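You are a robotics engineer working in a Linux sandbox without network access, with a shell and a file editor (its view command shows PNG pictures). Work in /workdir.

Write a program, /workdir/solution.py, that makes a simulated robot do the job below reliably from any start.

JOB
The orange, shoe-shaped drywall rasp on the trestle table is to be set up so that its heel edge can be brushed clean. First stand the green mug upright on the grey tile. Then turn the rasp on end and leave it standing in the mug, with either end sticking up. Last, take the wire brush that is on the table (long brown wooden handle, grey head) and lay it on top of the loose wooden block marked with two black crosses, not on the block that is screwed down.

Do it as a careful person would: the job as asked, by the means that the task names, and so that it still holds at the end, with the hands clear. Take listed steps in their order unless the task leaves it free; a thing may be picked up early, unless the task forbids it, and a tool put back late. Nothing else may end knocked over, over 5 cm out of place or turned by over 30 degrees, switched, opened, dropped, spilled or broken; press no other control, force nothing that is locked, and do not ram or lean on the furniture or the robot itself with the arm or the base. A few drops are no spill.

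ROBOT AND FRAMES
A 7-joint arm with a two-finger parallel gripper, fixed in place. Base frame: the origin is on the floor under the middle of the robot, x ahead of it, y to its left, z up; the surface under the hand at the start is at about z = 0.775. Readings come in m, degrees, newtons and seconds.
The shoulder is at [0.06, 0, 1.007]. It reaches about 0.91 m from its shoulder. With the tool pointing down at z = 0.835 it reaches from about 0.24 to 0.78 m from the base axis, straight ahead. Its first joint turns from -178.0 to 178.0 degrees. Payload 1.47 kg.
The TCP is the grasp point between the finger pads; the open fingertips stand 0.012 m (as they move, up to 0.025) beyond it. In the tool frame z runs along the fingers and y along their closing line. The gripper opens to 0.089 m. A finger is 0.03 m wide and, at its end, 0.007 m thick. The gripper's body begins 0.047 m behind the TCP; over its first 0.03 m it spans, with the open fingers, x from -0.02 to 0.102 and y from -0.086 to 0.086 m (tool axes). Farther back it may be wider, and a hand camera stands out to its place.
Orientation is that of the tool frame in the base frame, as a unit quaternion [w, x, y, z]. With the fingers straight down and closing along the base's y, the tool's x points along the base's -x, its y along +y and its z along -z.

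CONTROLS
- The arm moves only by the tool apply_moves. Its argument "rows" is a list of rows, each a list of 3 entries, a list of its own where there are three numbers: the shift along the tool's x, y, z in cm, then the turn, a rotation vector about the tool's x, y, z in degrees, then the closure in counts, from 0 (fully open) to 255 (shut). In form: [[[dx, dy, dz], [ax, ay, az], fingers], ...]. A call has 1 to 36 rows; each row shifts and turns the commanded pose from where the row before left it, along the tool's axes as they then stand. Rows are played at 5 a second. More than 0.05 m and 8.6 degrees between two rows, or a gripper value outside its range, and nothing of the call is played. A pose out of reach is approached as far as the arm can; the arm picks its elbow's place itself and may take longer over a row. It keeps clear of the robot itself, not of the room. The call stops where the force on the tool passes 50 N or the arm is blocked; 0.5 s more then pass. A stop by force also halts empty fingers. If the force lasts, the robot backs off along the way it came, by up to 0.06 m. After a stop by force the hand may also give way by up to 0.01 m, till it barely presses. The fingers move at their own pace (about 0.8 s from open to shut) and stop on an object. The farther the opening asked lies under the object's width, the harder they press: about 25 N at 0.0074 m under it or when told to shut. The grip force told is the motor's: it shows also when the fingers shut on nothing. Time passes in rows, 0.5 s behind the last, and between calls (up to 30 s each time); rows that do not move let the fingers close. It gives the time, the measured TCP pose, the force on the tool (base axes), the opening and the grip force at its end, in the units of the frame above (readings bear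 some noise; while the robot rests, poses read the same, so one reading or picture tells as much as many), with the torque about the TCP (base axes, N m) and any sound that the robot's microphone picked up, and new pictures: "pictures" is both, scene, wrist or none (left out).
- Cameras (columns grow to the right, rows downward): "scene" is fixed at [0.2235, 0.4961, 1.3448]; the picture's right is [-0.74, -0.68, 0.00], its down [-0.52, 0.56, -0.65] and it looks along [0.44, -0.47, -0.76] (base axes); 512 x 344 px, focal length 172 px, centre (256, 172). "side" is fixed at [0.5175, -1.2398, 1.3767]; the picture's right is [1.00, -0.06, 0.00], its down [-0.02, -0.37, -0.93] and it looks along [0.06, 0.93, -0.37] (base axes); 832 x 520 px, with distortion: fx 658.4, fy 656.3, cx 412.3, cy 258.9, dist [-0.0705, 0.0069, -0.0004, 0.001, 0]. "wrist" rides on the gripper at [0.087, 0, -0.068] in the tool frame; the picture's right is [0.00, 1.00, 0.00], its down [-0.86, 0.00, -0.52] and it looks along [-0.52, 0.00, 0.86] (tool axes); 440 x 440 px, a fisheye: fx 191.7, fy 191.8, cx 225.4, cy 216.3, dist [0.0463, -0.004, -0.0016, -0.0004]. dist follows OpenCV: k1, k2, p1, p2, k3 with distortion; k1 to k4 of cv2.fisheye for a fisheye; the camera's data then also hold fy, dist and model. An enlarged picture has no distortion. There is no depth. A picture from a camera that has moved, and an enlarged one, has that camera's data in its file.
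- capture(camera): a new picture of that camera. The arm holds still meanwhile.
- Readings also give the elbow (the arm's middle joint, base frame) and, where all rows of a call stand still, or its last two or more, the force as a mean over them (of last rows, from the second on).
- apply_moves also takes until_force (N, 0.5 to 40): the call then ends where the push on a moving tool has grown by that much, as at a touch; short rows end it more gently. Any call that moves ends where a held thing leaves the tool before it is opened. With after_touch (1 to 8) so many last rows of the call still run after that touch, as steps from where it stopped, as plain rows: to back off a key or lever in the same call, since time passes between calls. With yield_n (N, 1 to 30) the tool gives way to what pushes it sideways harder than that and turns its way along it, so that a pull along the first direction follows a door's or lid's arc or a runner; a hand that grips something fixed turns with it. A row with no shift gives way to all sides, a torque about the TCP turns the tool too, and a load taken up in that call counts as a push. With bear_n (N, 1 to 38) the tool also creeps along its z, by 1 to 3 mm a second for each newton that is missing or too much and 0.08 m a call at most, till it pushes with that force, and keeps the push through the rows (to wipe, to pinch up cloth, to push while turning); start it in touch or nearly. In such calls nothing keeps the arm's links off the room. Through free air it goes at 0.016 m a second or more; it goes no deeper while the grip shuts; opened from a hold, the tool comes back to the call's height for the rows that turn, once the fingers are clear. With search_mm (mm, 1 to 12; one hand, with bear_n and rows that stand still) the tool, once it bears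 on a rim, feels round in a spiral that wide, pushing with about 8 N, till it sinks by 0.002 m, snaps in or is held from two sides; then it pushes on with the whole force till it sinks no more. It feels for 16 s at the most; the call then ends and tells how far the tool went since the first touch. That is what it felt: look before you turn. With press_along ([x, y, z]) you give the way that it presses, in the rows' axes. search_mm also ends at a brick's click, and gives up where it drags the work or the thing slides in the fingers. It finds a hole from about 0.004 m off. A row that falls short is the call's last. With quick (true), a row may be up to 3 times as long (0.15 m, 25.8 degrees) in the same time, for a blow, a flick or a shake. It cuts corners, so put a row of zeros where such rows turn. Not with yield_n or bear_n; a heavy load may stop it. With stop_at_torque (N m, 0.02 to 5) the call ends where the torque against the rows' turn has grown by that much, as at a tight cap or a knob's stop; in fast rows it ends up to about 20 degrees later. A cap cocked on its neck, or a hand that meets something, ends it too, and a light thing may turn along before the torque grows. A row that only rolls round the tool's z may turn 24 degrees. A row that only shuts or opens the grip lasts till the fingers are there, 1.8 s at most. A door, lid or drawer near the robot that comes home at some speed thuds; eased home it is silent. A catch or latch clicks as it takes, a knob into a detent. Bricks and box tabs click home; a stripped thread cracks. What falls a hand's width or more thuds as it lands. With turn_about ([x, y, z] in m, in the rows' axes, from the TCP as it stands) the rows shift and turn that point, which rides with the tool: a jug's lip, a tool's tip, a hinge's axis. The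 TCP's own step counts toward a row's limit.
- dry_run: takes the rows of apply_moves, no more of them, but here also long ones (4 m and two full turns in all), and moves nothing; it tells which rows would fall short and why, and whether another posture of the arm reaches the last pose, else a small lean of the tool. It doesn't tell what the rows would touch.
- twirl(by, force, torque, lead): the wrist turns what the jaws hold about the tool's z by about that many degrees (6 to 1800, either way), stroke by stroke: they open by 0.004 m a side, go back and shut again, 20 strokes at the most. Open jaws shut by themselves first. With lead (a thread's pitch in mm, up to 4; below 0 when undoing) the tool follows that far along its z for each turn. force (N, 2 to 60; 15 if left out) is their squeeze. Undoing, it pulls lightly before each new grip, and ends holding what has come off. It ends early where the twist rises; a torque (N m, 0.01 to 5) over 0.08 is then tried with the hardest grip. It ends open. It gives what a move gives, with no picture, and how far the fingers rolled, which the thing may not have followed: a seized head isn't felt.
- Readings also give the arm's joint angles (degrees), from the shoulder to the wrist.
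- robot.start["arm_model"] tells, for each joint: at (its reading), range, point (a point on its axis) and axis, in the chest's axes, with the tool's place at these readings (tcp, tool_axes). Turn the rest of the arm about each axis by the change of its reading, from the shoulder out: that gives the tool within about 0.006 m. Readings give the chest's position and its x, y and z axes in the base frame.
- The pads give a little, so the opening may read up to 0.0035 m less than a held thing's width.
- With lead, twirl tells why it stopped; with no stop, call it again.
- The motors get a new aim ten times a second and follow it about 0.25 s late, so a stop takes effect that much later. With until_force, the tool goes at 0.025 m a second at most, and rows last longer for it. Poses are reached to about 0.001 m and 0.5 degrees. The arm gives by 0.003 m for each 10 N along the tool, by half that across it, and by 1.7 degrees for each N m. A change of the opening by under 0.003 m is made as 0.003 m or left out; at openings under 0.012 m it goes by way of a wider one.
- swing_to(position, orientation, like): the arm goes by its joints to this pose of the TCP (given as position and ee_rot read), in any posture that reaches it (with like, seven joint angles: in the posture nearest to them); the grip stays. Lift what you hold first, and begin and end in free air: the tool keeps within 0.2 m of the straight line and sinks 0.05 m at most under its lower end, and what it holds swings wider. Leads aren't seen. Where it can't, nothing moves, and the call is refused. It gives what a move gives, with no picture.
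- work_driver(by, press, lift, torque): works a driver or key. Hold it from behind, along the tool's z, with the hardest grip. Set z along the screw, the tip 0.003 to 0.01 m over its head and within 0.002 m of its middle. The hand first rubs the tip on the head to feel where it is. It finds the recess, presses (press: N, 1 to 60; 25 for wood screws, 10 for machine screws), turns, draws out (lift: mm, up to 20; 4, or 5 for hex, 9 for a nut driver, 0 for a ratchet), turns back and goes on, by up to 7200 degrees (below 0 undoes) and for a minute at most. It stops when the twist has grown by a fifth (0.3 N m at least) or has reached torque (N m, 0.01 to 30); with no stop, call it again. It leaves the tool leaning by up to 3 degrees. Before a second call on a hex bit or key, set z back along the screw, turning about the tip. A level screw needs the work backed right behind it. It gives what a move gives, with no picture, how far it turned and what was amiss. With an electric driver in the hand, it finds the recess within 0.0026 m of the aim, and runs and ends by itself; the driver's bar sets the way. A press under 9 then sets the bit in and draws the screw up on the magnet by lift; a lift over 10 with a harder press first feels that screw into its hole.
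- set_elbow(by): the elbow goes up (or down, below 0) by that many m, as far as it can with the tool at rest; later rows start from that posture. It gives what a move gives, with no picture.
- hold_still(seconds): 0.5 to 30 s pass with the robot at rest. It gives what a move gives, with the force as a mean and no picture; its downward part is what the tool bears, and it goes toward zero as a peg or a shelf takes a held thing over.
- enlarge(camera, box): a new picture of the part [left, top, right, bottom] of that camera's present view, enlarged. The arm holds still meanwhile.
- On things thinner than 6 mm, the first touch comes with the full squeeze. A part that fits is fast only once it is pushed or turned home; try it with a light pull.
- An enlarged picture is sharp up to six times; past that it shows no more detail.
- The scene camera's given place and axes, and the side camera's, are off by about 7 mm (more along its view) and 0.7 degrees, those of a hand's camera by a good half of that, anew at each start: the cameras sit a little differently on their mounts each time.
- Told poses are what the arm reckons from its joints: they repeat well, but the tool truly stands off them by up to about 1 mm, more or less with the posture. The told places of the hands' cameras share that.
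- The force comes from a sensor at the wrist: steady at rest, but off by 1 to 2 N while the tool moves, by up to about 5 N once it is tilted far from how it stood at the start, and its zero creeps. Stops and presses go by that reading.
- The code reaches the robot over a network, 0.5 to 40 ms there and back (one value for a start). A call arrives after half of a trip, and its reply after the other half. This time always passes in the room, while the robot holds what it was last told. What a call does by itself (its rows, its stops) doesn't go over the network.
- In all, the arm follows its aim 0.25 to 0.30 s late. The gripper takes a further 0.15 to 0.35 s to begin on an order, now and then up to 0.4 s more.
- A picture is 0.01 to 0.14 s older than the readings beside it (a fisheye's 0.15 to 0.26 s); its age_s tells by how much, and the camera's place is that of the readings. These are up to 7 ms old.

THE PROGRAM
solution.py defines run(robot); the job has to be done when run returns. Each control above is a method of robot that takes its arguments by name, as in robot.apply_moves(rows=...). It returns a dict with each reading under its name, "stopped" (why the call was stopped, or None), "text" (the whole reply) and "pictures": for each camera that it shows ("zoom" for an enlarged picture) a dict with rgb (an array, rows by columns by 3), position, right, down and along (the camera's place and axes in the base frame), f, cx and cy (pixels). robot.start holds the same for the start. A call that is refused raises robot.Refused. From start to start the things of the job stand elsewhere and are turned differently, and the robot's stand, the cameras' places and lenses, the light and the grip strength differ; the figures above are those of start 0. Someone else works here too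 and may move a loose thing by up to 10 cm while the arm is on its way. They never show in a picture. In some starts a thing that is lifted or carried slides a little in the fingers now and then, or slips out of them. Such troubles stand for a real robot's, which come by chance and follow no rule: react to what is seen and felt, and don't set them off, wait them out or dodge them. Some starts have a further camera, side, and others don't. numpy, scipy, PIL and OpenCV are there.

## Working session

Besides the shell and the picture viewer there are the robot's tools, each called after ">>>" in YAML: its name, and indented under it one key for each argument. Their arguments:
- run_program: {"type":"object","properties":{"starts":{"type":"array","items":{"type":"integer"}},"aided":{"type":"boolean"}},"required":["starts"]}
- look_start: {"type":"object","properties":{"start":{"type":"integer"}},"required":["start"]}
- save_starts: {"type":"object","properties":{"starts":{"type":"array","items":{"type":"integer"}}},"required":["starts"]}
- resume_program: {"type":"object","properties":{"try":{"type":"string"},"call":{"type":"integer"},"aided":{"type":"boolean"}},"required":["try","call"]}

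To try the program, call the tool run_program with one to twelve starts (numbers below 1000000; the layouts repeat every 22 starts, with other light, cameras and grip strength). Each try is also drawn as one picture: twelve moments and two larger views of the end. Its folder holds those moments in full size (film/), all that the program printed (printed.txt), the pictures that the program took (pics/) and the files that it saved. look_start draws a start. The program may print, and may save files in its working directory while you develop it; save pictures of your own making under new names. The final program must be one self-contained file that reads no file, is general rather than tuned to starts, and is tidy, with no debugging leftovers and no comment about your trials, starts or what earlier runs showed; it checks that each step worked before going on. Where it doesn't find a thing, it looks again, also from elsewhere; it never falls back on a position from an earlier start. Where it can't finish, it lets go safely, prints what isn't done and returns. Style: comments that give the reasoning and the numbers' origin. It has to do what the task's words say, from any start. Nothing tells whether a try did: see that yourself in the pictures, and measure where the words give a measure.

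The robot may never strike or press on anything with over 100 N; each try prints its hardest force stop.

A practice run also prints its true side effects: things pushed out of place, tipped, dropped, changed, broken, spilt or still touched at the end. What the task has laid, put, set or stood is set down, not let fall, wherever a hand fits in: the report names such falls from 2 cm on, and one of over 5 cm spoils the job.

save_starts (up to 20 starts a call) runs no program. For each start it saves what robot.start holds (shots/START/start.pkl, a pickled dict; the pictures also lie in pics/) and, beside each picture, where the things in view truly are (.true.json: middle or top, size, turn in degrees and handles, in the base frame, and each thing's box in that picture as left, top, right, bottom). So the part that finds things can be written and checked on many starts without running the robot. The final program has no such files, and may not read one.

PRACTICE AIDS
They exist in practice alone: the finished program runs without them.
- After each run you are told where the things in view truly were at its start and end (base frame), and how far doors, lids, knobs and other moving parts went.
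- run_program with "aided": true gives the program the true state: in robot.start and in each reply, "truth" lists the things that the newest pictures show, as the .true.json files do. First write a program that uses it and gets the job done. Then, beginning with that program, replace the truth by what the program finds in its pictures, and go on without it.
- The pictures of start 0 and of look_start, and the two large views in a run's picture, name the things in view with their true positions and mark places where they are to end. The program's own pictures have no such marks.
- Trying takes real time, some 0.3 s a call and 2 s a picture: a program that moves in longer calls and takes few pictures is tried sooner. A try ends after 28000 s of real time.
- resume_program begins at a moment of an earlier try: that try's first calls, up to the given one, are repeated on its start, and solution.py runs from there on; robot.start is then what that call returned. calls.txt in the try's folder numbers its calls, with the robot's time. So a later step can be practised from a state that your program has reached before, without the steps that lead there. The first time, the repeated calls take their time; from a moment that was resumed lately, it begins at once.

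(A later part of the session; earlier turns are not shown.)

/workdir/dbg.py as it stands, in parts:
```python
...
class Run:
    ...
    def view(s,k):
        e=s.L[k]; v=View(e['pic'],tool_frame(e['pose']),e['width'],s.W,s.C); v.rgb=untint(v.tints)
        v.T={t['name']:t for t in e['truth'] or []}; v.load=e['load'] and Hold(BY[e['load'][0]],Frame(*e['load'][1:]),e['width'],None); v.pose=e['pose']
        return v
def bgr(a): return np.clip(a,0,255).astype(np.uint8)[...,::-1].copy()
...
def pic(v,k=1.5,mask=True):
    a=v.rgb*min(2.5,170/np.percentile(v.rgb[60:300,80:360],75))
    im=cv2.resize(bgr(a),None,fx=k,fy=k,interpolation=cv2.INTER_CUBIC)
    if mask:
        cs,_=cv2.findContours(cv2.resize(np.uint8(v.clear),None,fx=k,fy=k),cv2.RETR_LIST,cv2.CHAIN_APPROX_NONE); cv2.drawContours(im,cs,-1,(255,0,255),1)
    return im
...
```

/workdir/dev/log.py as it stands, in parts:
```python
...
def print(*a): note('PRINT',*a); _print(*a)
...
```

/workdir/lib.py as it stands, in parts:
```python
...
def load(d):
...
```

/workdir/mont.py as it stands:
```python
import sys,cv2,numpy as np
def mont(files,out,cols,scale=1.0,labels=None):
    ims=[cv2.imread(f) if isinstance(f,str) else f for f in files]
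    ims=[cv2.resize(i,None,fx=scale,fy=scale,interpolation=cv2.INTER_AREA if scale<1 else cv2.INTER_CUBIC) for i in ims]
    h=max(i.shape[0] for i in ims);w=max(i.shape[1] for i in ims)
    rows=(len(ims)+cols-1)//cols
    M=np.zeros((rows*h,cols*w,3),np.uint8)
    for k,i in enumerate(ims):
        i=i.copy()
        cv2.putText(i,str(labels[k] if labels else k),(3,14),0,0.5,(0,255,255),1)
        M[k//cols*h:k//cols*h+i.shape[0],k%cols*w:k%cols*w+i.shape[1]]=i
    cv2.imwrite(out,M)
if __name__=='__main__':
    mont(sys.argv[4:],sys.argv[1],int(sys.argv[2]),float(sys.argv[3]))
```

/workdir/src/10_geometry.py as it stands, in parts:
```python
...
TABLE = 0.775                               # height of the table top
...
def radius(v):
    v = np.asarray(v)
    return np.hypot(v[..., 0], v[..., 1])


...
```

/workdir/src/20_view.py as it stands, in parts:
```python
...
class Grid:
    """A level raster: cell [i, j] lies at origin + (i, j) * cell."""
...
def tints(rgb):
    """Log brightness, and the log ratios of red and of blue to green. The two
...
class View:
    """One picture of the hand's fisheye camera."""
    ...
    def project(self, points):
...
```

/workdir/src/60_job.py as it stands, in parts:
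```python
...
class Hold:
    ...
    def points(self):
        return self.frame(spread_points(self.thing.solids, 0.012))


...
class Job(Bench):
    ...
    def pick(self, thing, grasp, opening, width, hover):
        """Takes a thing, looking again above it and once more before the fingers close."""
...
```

View /workdir/v/a.png

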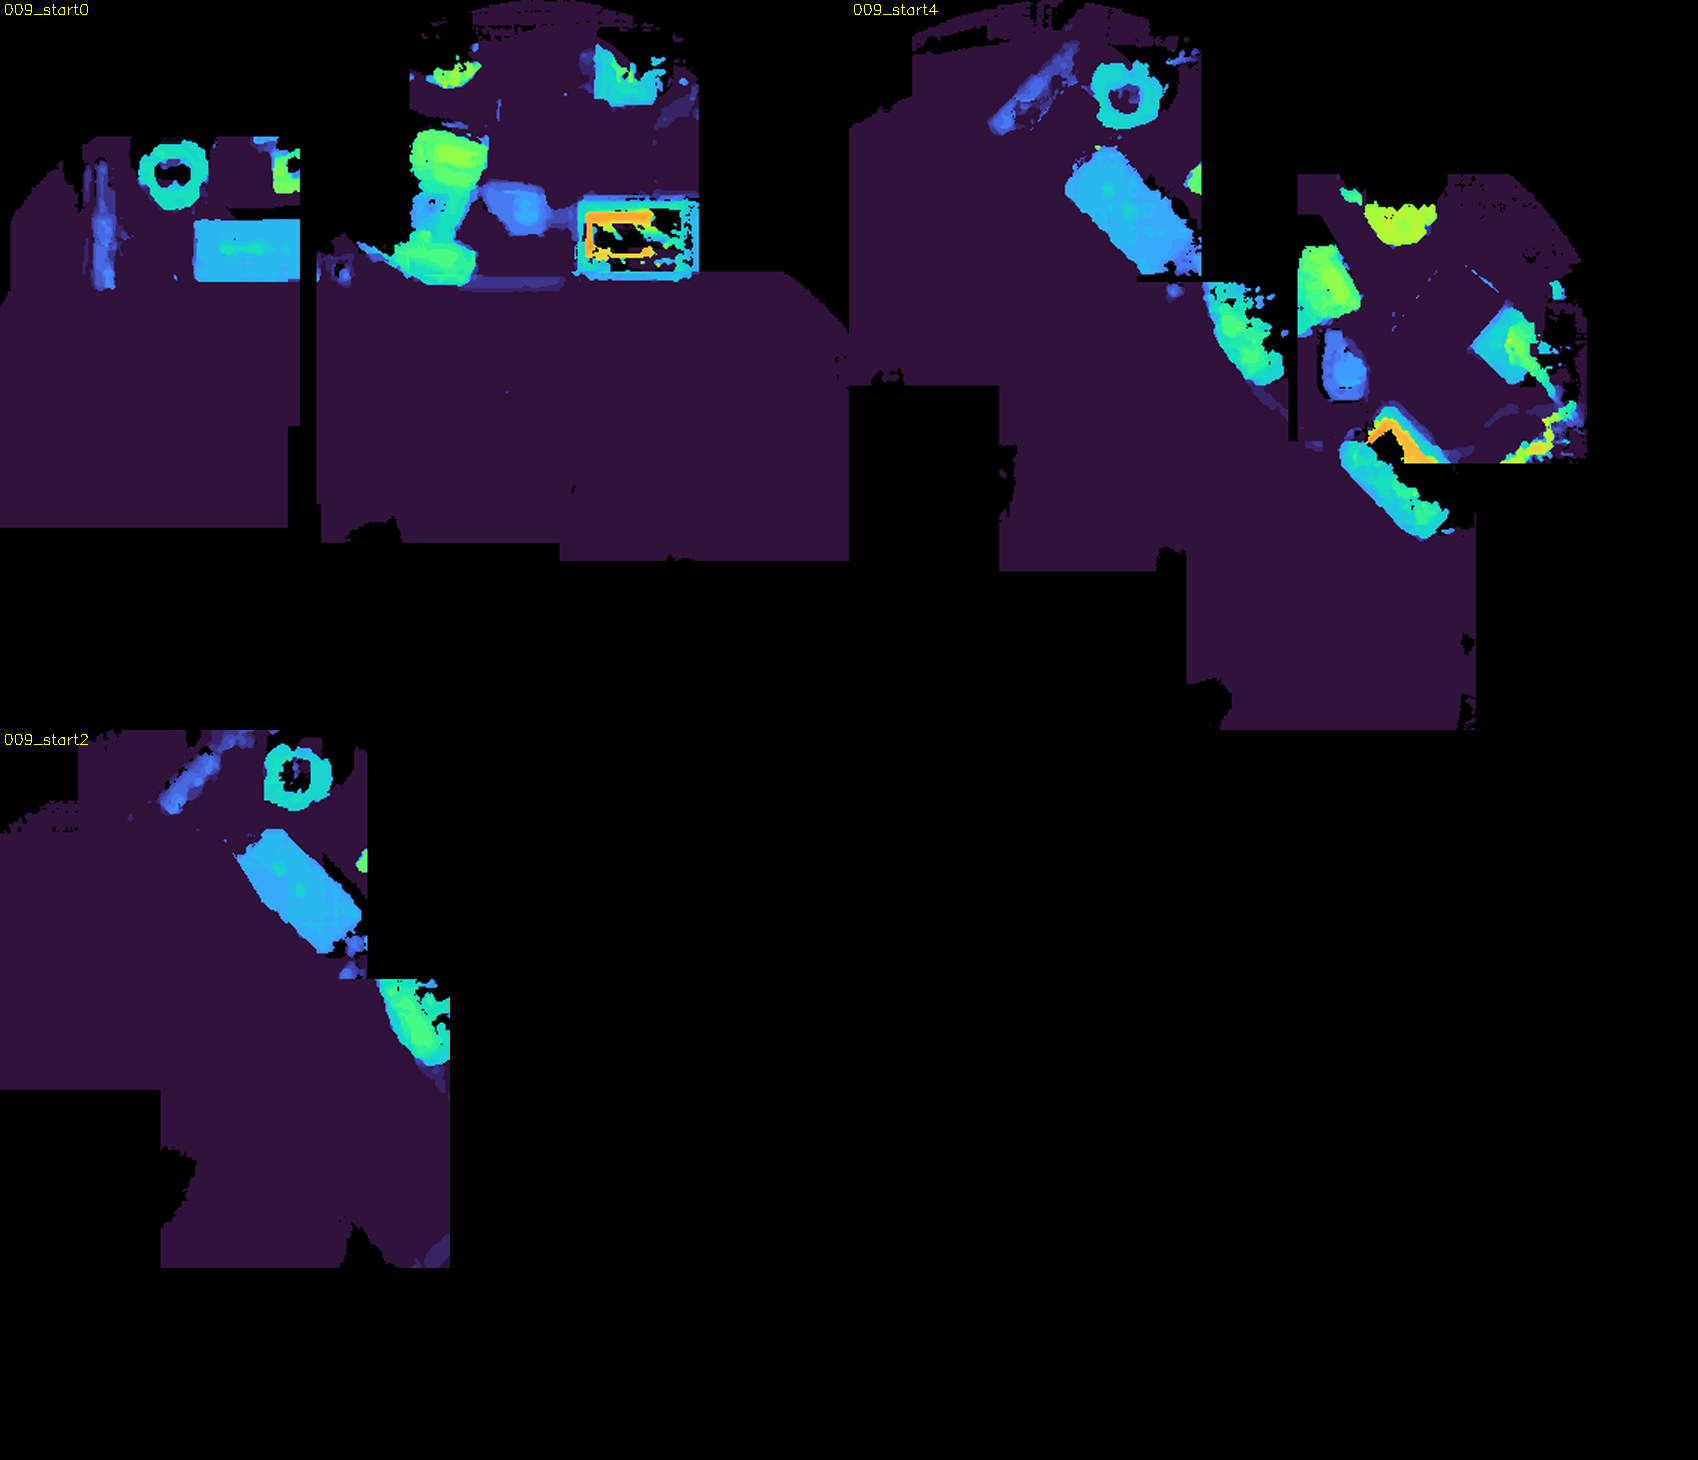

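View /workdir/v/b.png

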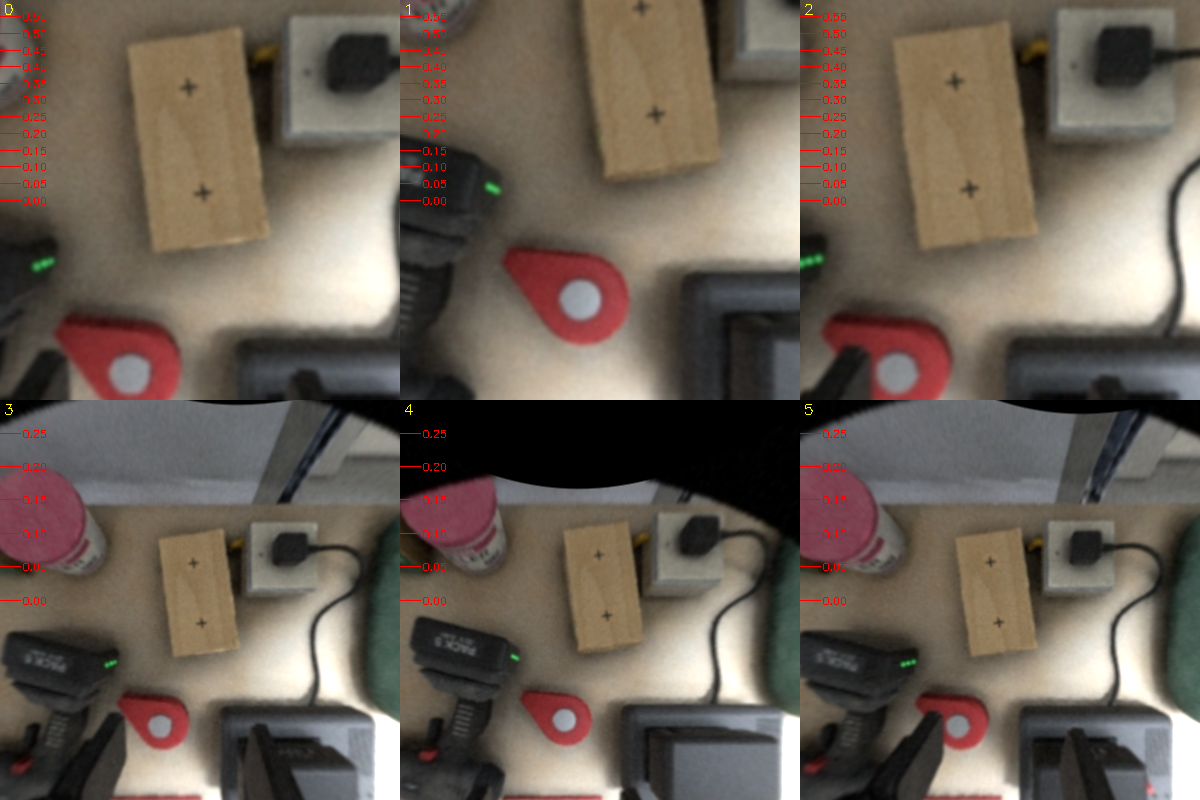

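```bash
cd /workdir && python3 - <<'E'
import json,glob,numpy as np
rows=[]
for s in range(22):
    T={}
    for f in glob.glob(f'shots/{s}/pics/*.true.json'):
        d=json.load(open(f)); d=d if isinstance(d,list) else d.get('things',d)
        for t in d: T[t['name']]=t
    b=T.get('marked block'); p=T.get('carpenter pencil')
    if not b or not p: print(s,'n/a',bool(b),bool(p)); continue
    a=np.radians(p['yaw']-90); o=np.array([np.cos(a),np.sin(a)]); l=np.array([-o[1],o[0]])
    d=np.array(b['centre'][:2])-p['centre'][:2]
    print(s,'block from pencil: out %.3f left %.3f'%(d@o,d@l),'yaw',(b['yaw']-p['yaw']+90+90)%180-90,'r %.3f'%np.hypot(*b['centre'][:2]))
E
cat > t24.py <<'E'
from dbg import *
out=[]
for r in ('009_start7','009_start5'):
    R=Run(r); ks=sorted(range(16),key=lambda k:radius(R.L[k]['pic']['position']-np.array([0.9,-0.03,0])))[:3]
    for k in ks: out.append(pic(R.view(k),1.1,False)); print(r,k,R.view(k).camera.p)
mont(out,'v/a.png',3,1)
E
python3 t24.py
```

```text
0 n/a True False
1 n/a True False
2 block from pencil: out 0.321 left -0.017 yaw -1.0 r 0.911
3 block from pencil: out 0.303 left -0.051 yaw -13.0 r 0.894
4 n/a True False
5 block from pencil: out 0.335 left -0.023 yaw -4.0 r 0.925
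6 block from pencil: out 0.290 left -0.010 yaw 10.0 r 0.880
7 n/a True False
8 block from pencil: out 0.292 left -0.063 yaw -11.0 r 0.884
9 block from pencil: out 0.290 left -0.010 yaw 10.0 r 0.880
10 block from pencil: out 0.306 left -0.039 yaw 7.0 r 0.897
11 n/a True False
12 block from pencil: out 0.290 left -0.010 yaw 10.0 r 0.880
13 n/a True False
14 n/a True False
15 block from pencil: out 0.290 left -0.010 yaw 10.0 r 0.880
16 n/a True False
17 n/a True False
18 block from pencil: out 0.315 left -0.054 yaw -12.0 r 0.907
19 n/a True False
20 block from pencil: out 0.322 left -0.039 yaw 3.0 r 0.913
21 n/a True False
009_start7 11 [ 0.79724254 -0.00372639  1.1433606 ]
009_start7 10 [ 0.75578932 -0.24963939  1.14473576]
009_start7 12 [0.75852704 0.24279361 1.14483898]
009_start5 12 [8.00228735e-01 6.35007501e-04 1.14663717e+00]
009_start5 13 [ 0.76330132 -0.24662318  1.14632429]
009_start5 11 [0.76237945 0.24887437 1.14552435]
```

View /workdir/v/a.png

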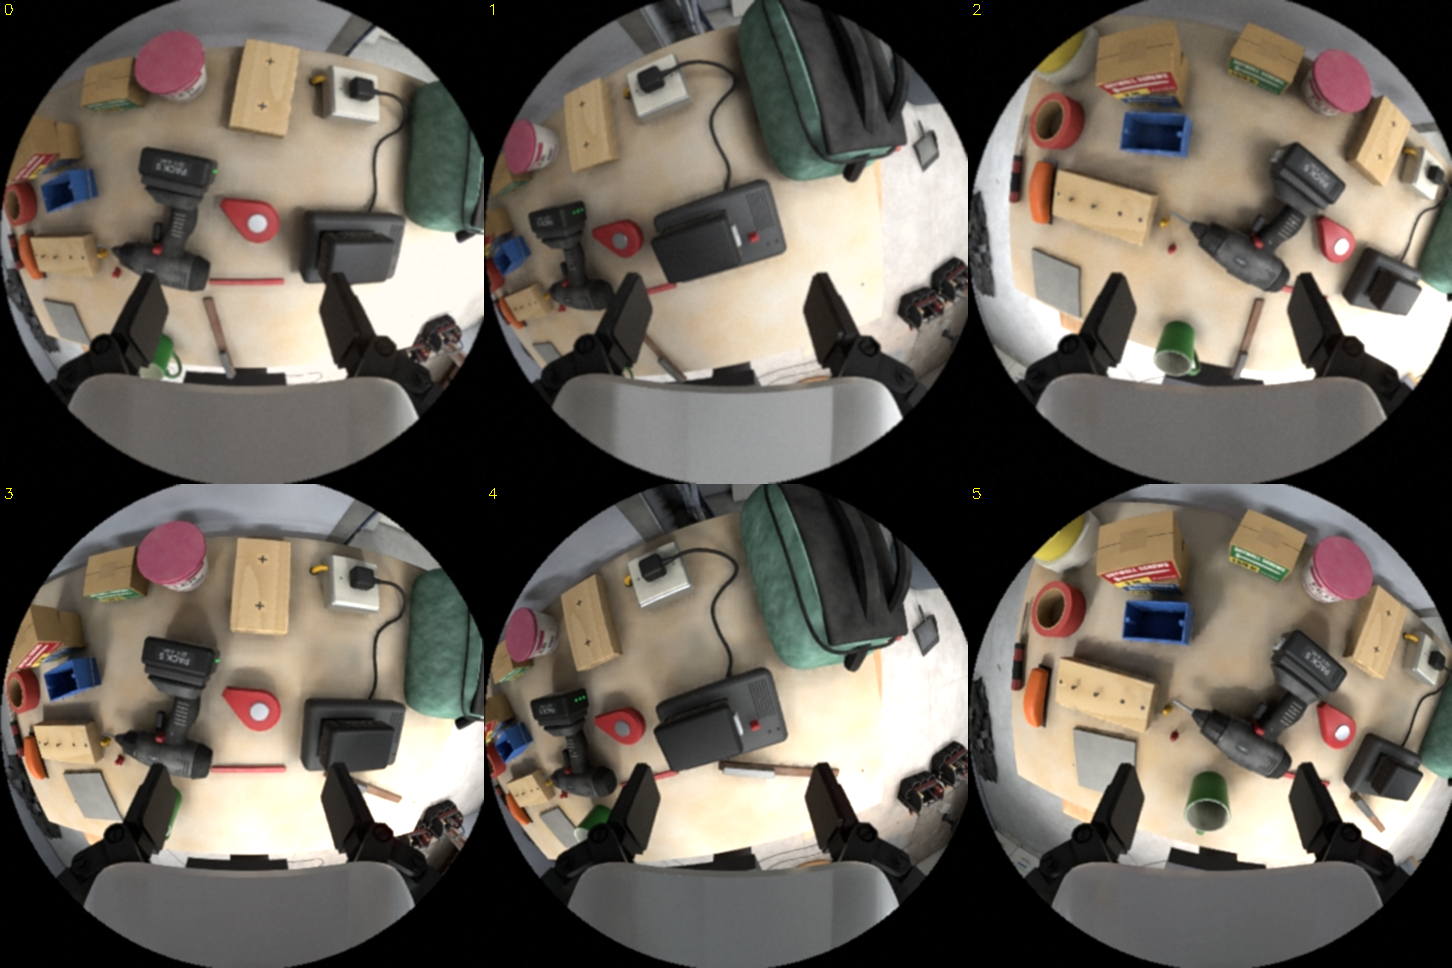

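```bash
cd /workdir && cat > t25.py <<'E'
from dbg import *
out=[]
R=Run('009_start5')
for X in (1.05,1.12,1.20):
  for k in (11,12,13):
    v=R.view(k)
    P=np.array([[[X,y,z] for y in np.linspace(.3,-.5,400)] for z in np.linspace(1.0,0.6,200)])
    im=bgr(View.pick(np.float32(v.rgb),v.project(P))*1.5)
    for x in range(0,400,50): cv2.line(im,(x,0),(x,8),(0,0,255),1)
    out.append(im)
mont([np.vstack(out[i:i+3]) for i in (0,3,6)],'v/b.png',3,1.2)
E
python3 t25.py
```

```text
(no output)
```

View /workdir/v/b.png

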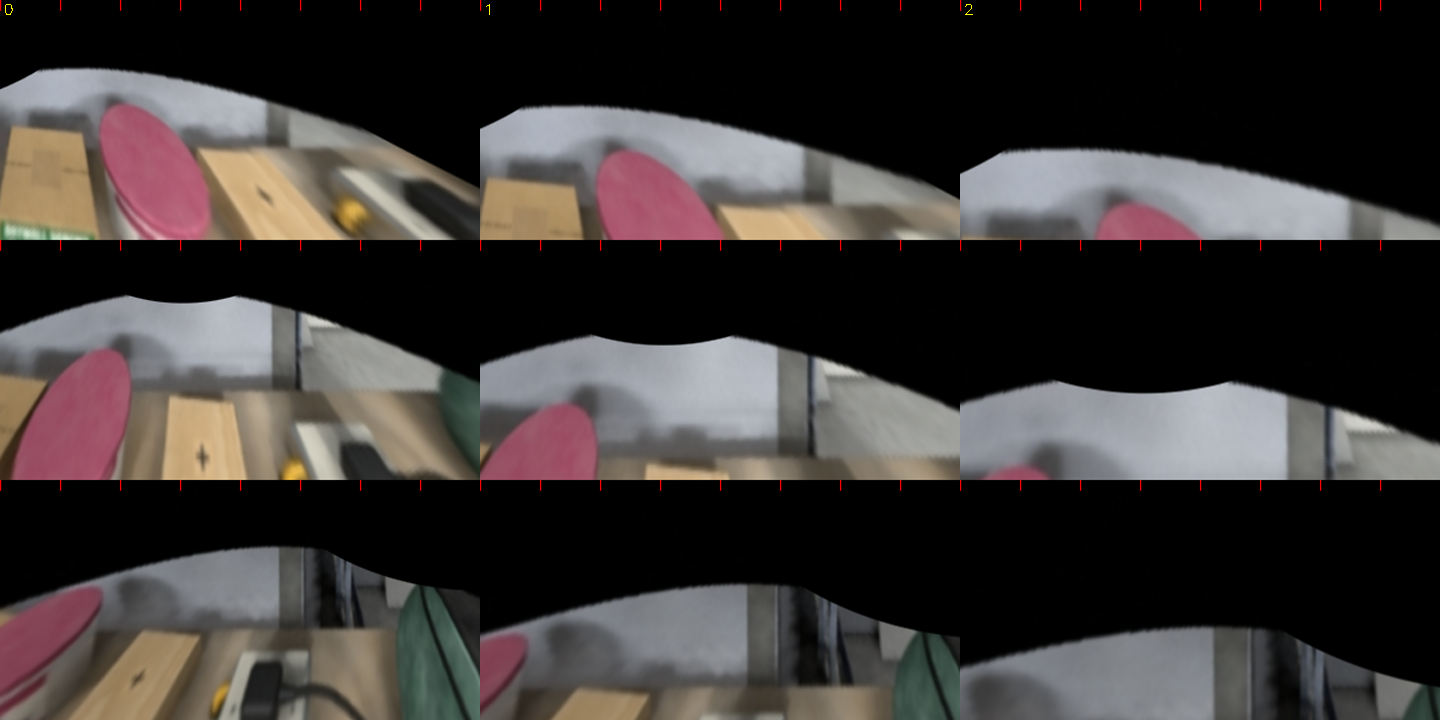

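```bash
cd /workdir && python3 - <<'E'
import glob,pickle
T={}
for f in glob.glob('runs/009_*/log.pkl'):
    for e in pickle.load(open(f,'rb')):
        for t in e['truth'] or []: T[t['name']]=max(T.get(t['name'],0),t.get('foot_top_z',[0,0])[1]-.775)
print(sorted([(round(v,3),k) for k,v in T.items()],reverse=True)[:8])
E
cat > t26.py <<'E'
from dbg import *
R=Run('009_start5'); vs=[R.view(k) for k in (12,13,14)]; print([v.camera.p for v in vs]); out=[]
for h in (0.17,0.2,0.23,0.26):
    g=Grid((0.68,-0.62),(1.05,-0.25),0.001); ims=[np.float32(View.pick(np.float32(v.tints[...,0]),v.project(g.points(TABLE+h)))) for v in vs[1:]]
    ims=[np.uint8(np.clip((i-2.8)*130,0,255))[::-1,::-1] for i in ims]; out.append(np.dstack([ims[0],ims[0],ims[1]]))
mont(out,'v/b.png',4,1)
E
python3 t26.py
```

```text
[(0.362, 'wire brush'), (0.266, 'drywall rasp'), (0.211, 'padded cooler bag'), (0.144, 'mug'), (0.13, 'screw box'), (0.115, 'battery pack'), (0.1, 'mesh tape roll'), (0.084, 'filler tub')]
[array([8.00228735e-01, 6.35007501e-04, 1.14663717e+00]), array([ 0.76330132, -0.24662318,  1.14632429]), array([ 0.64815816, -0.47165154,  1.14622005])]
```

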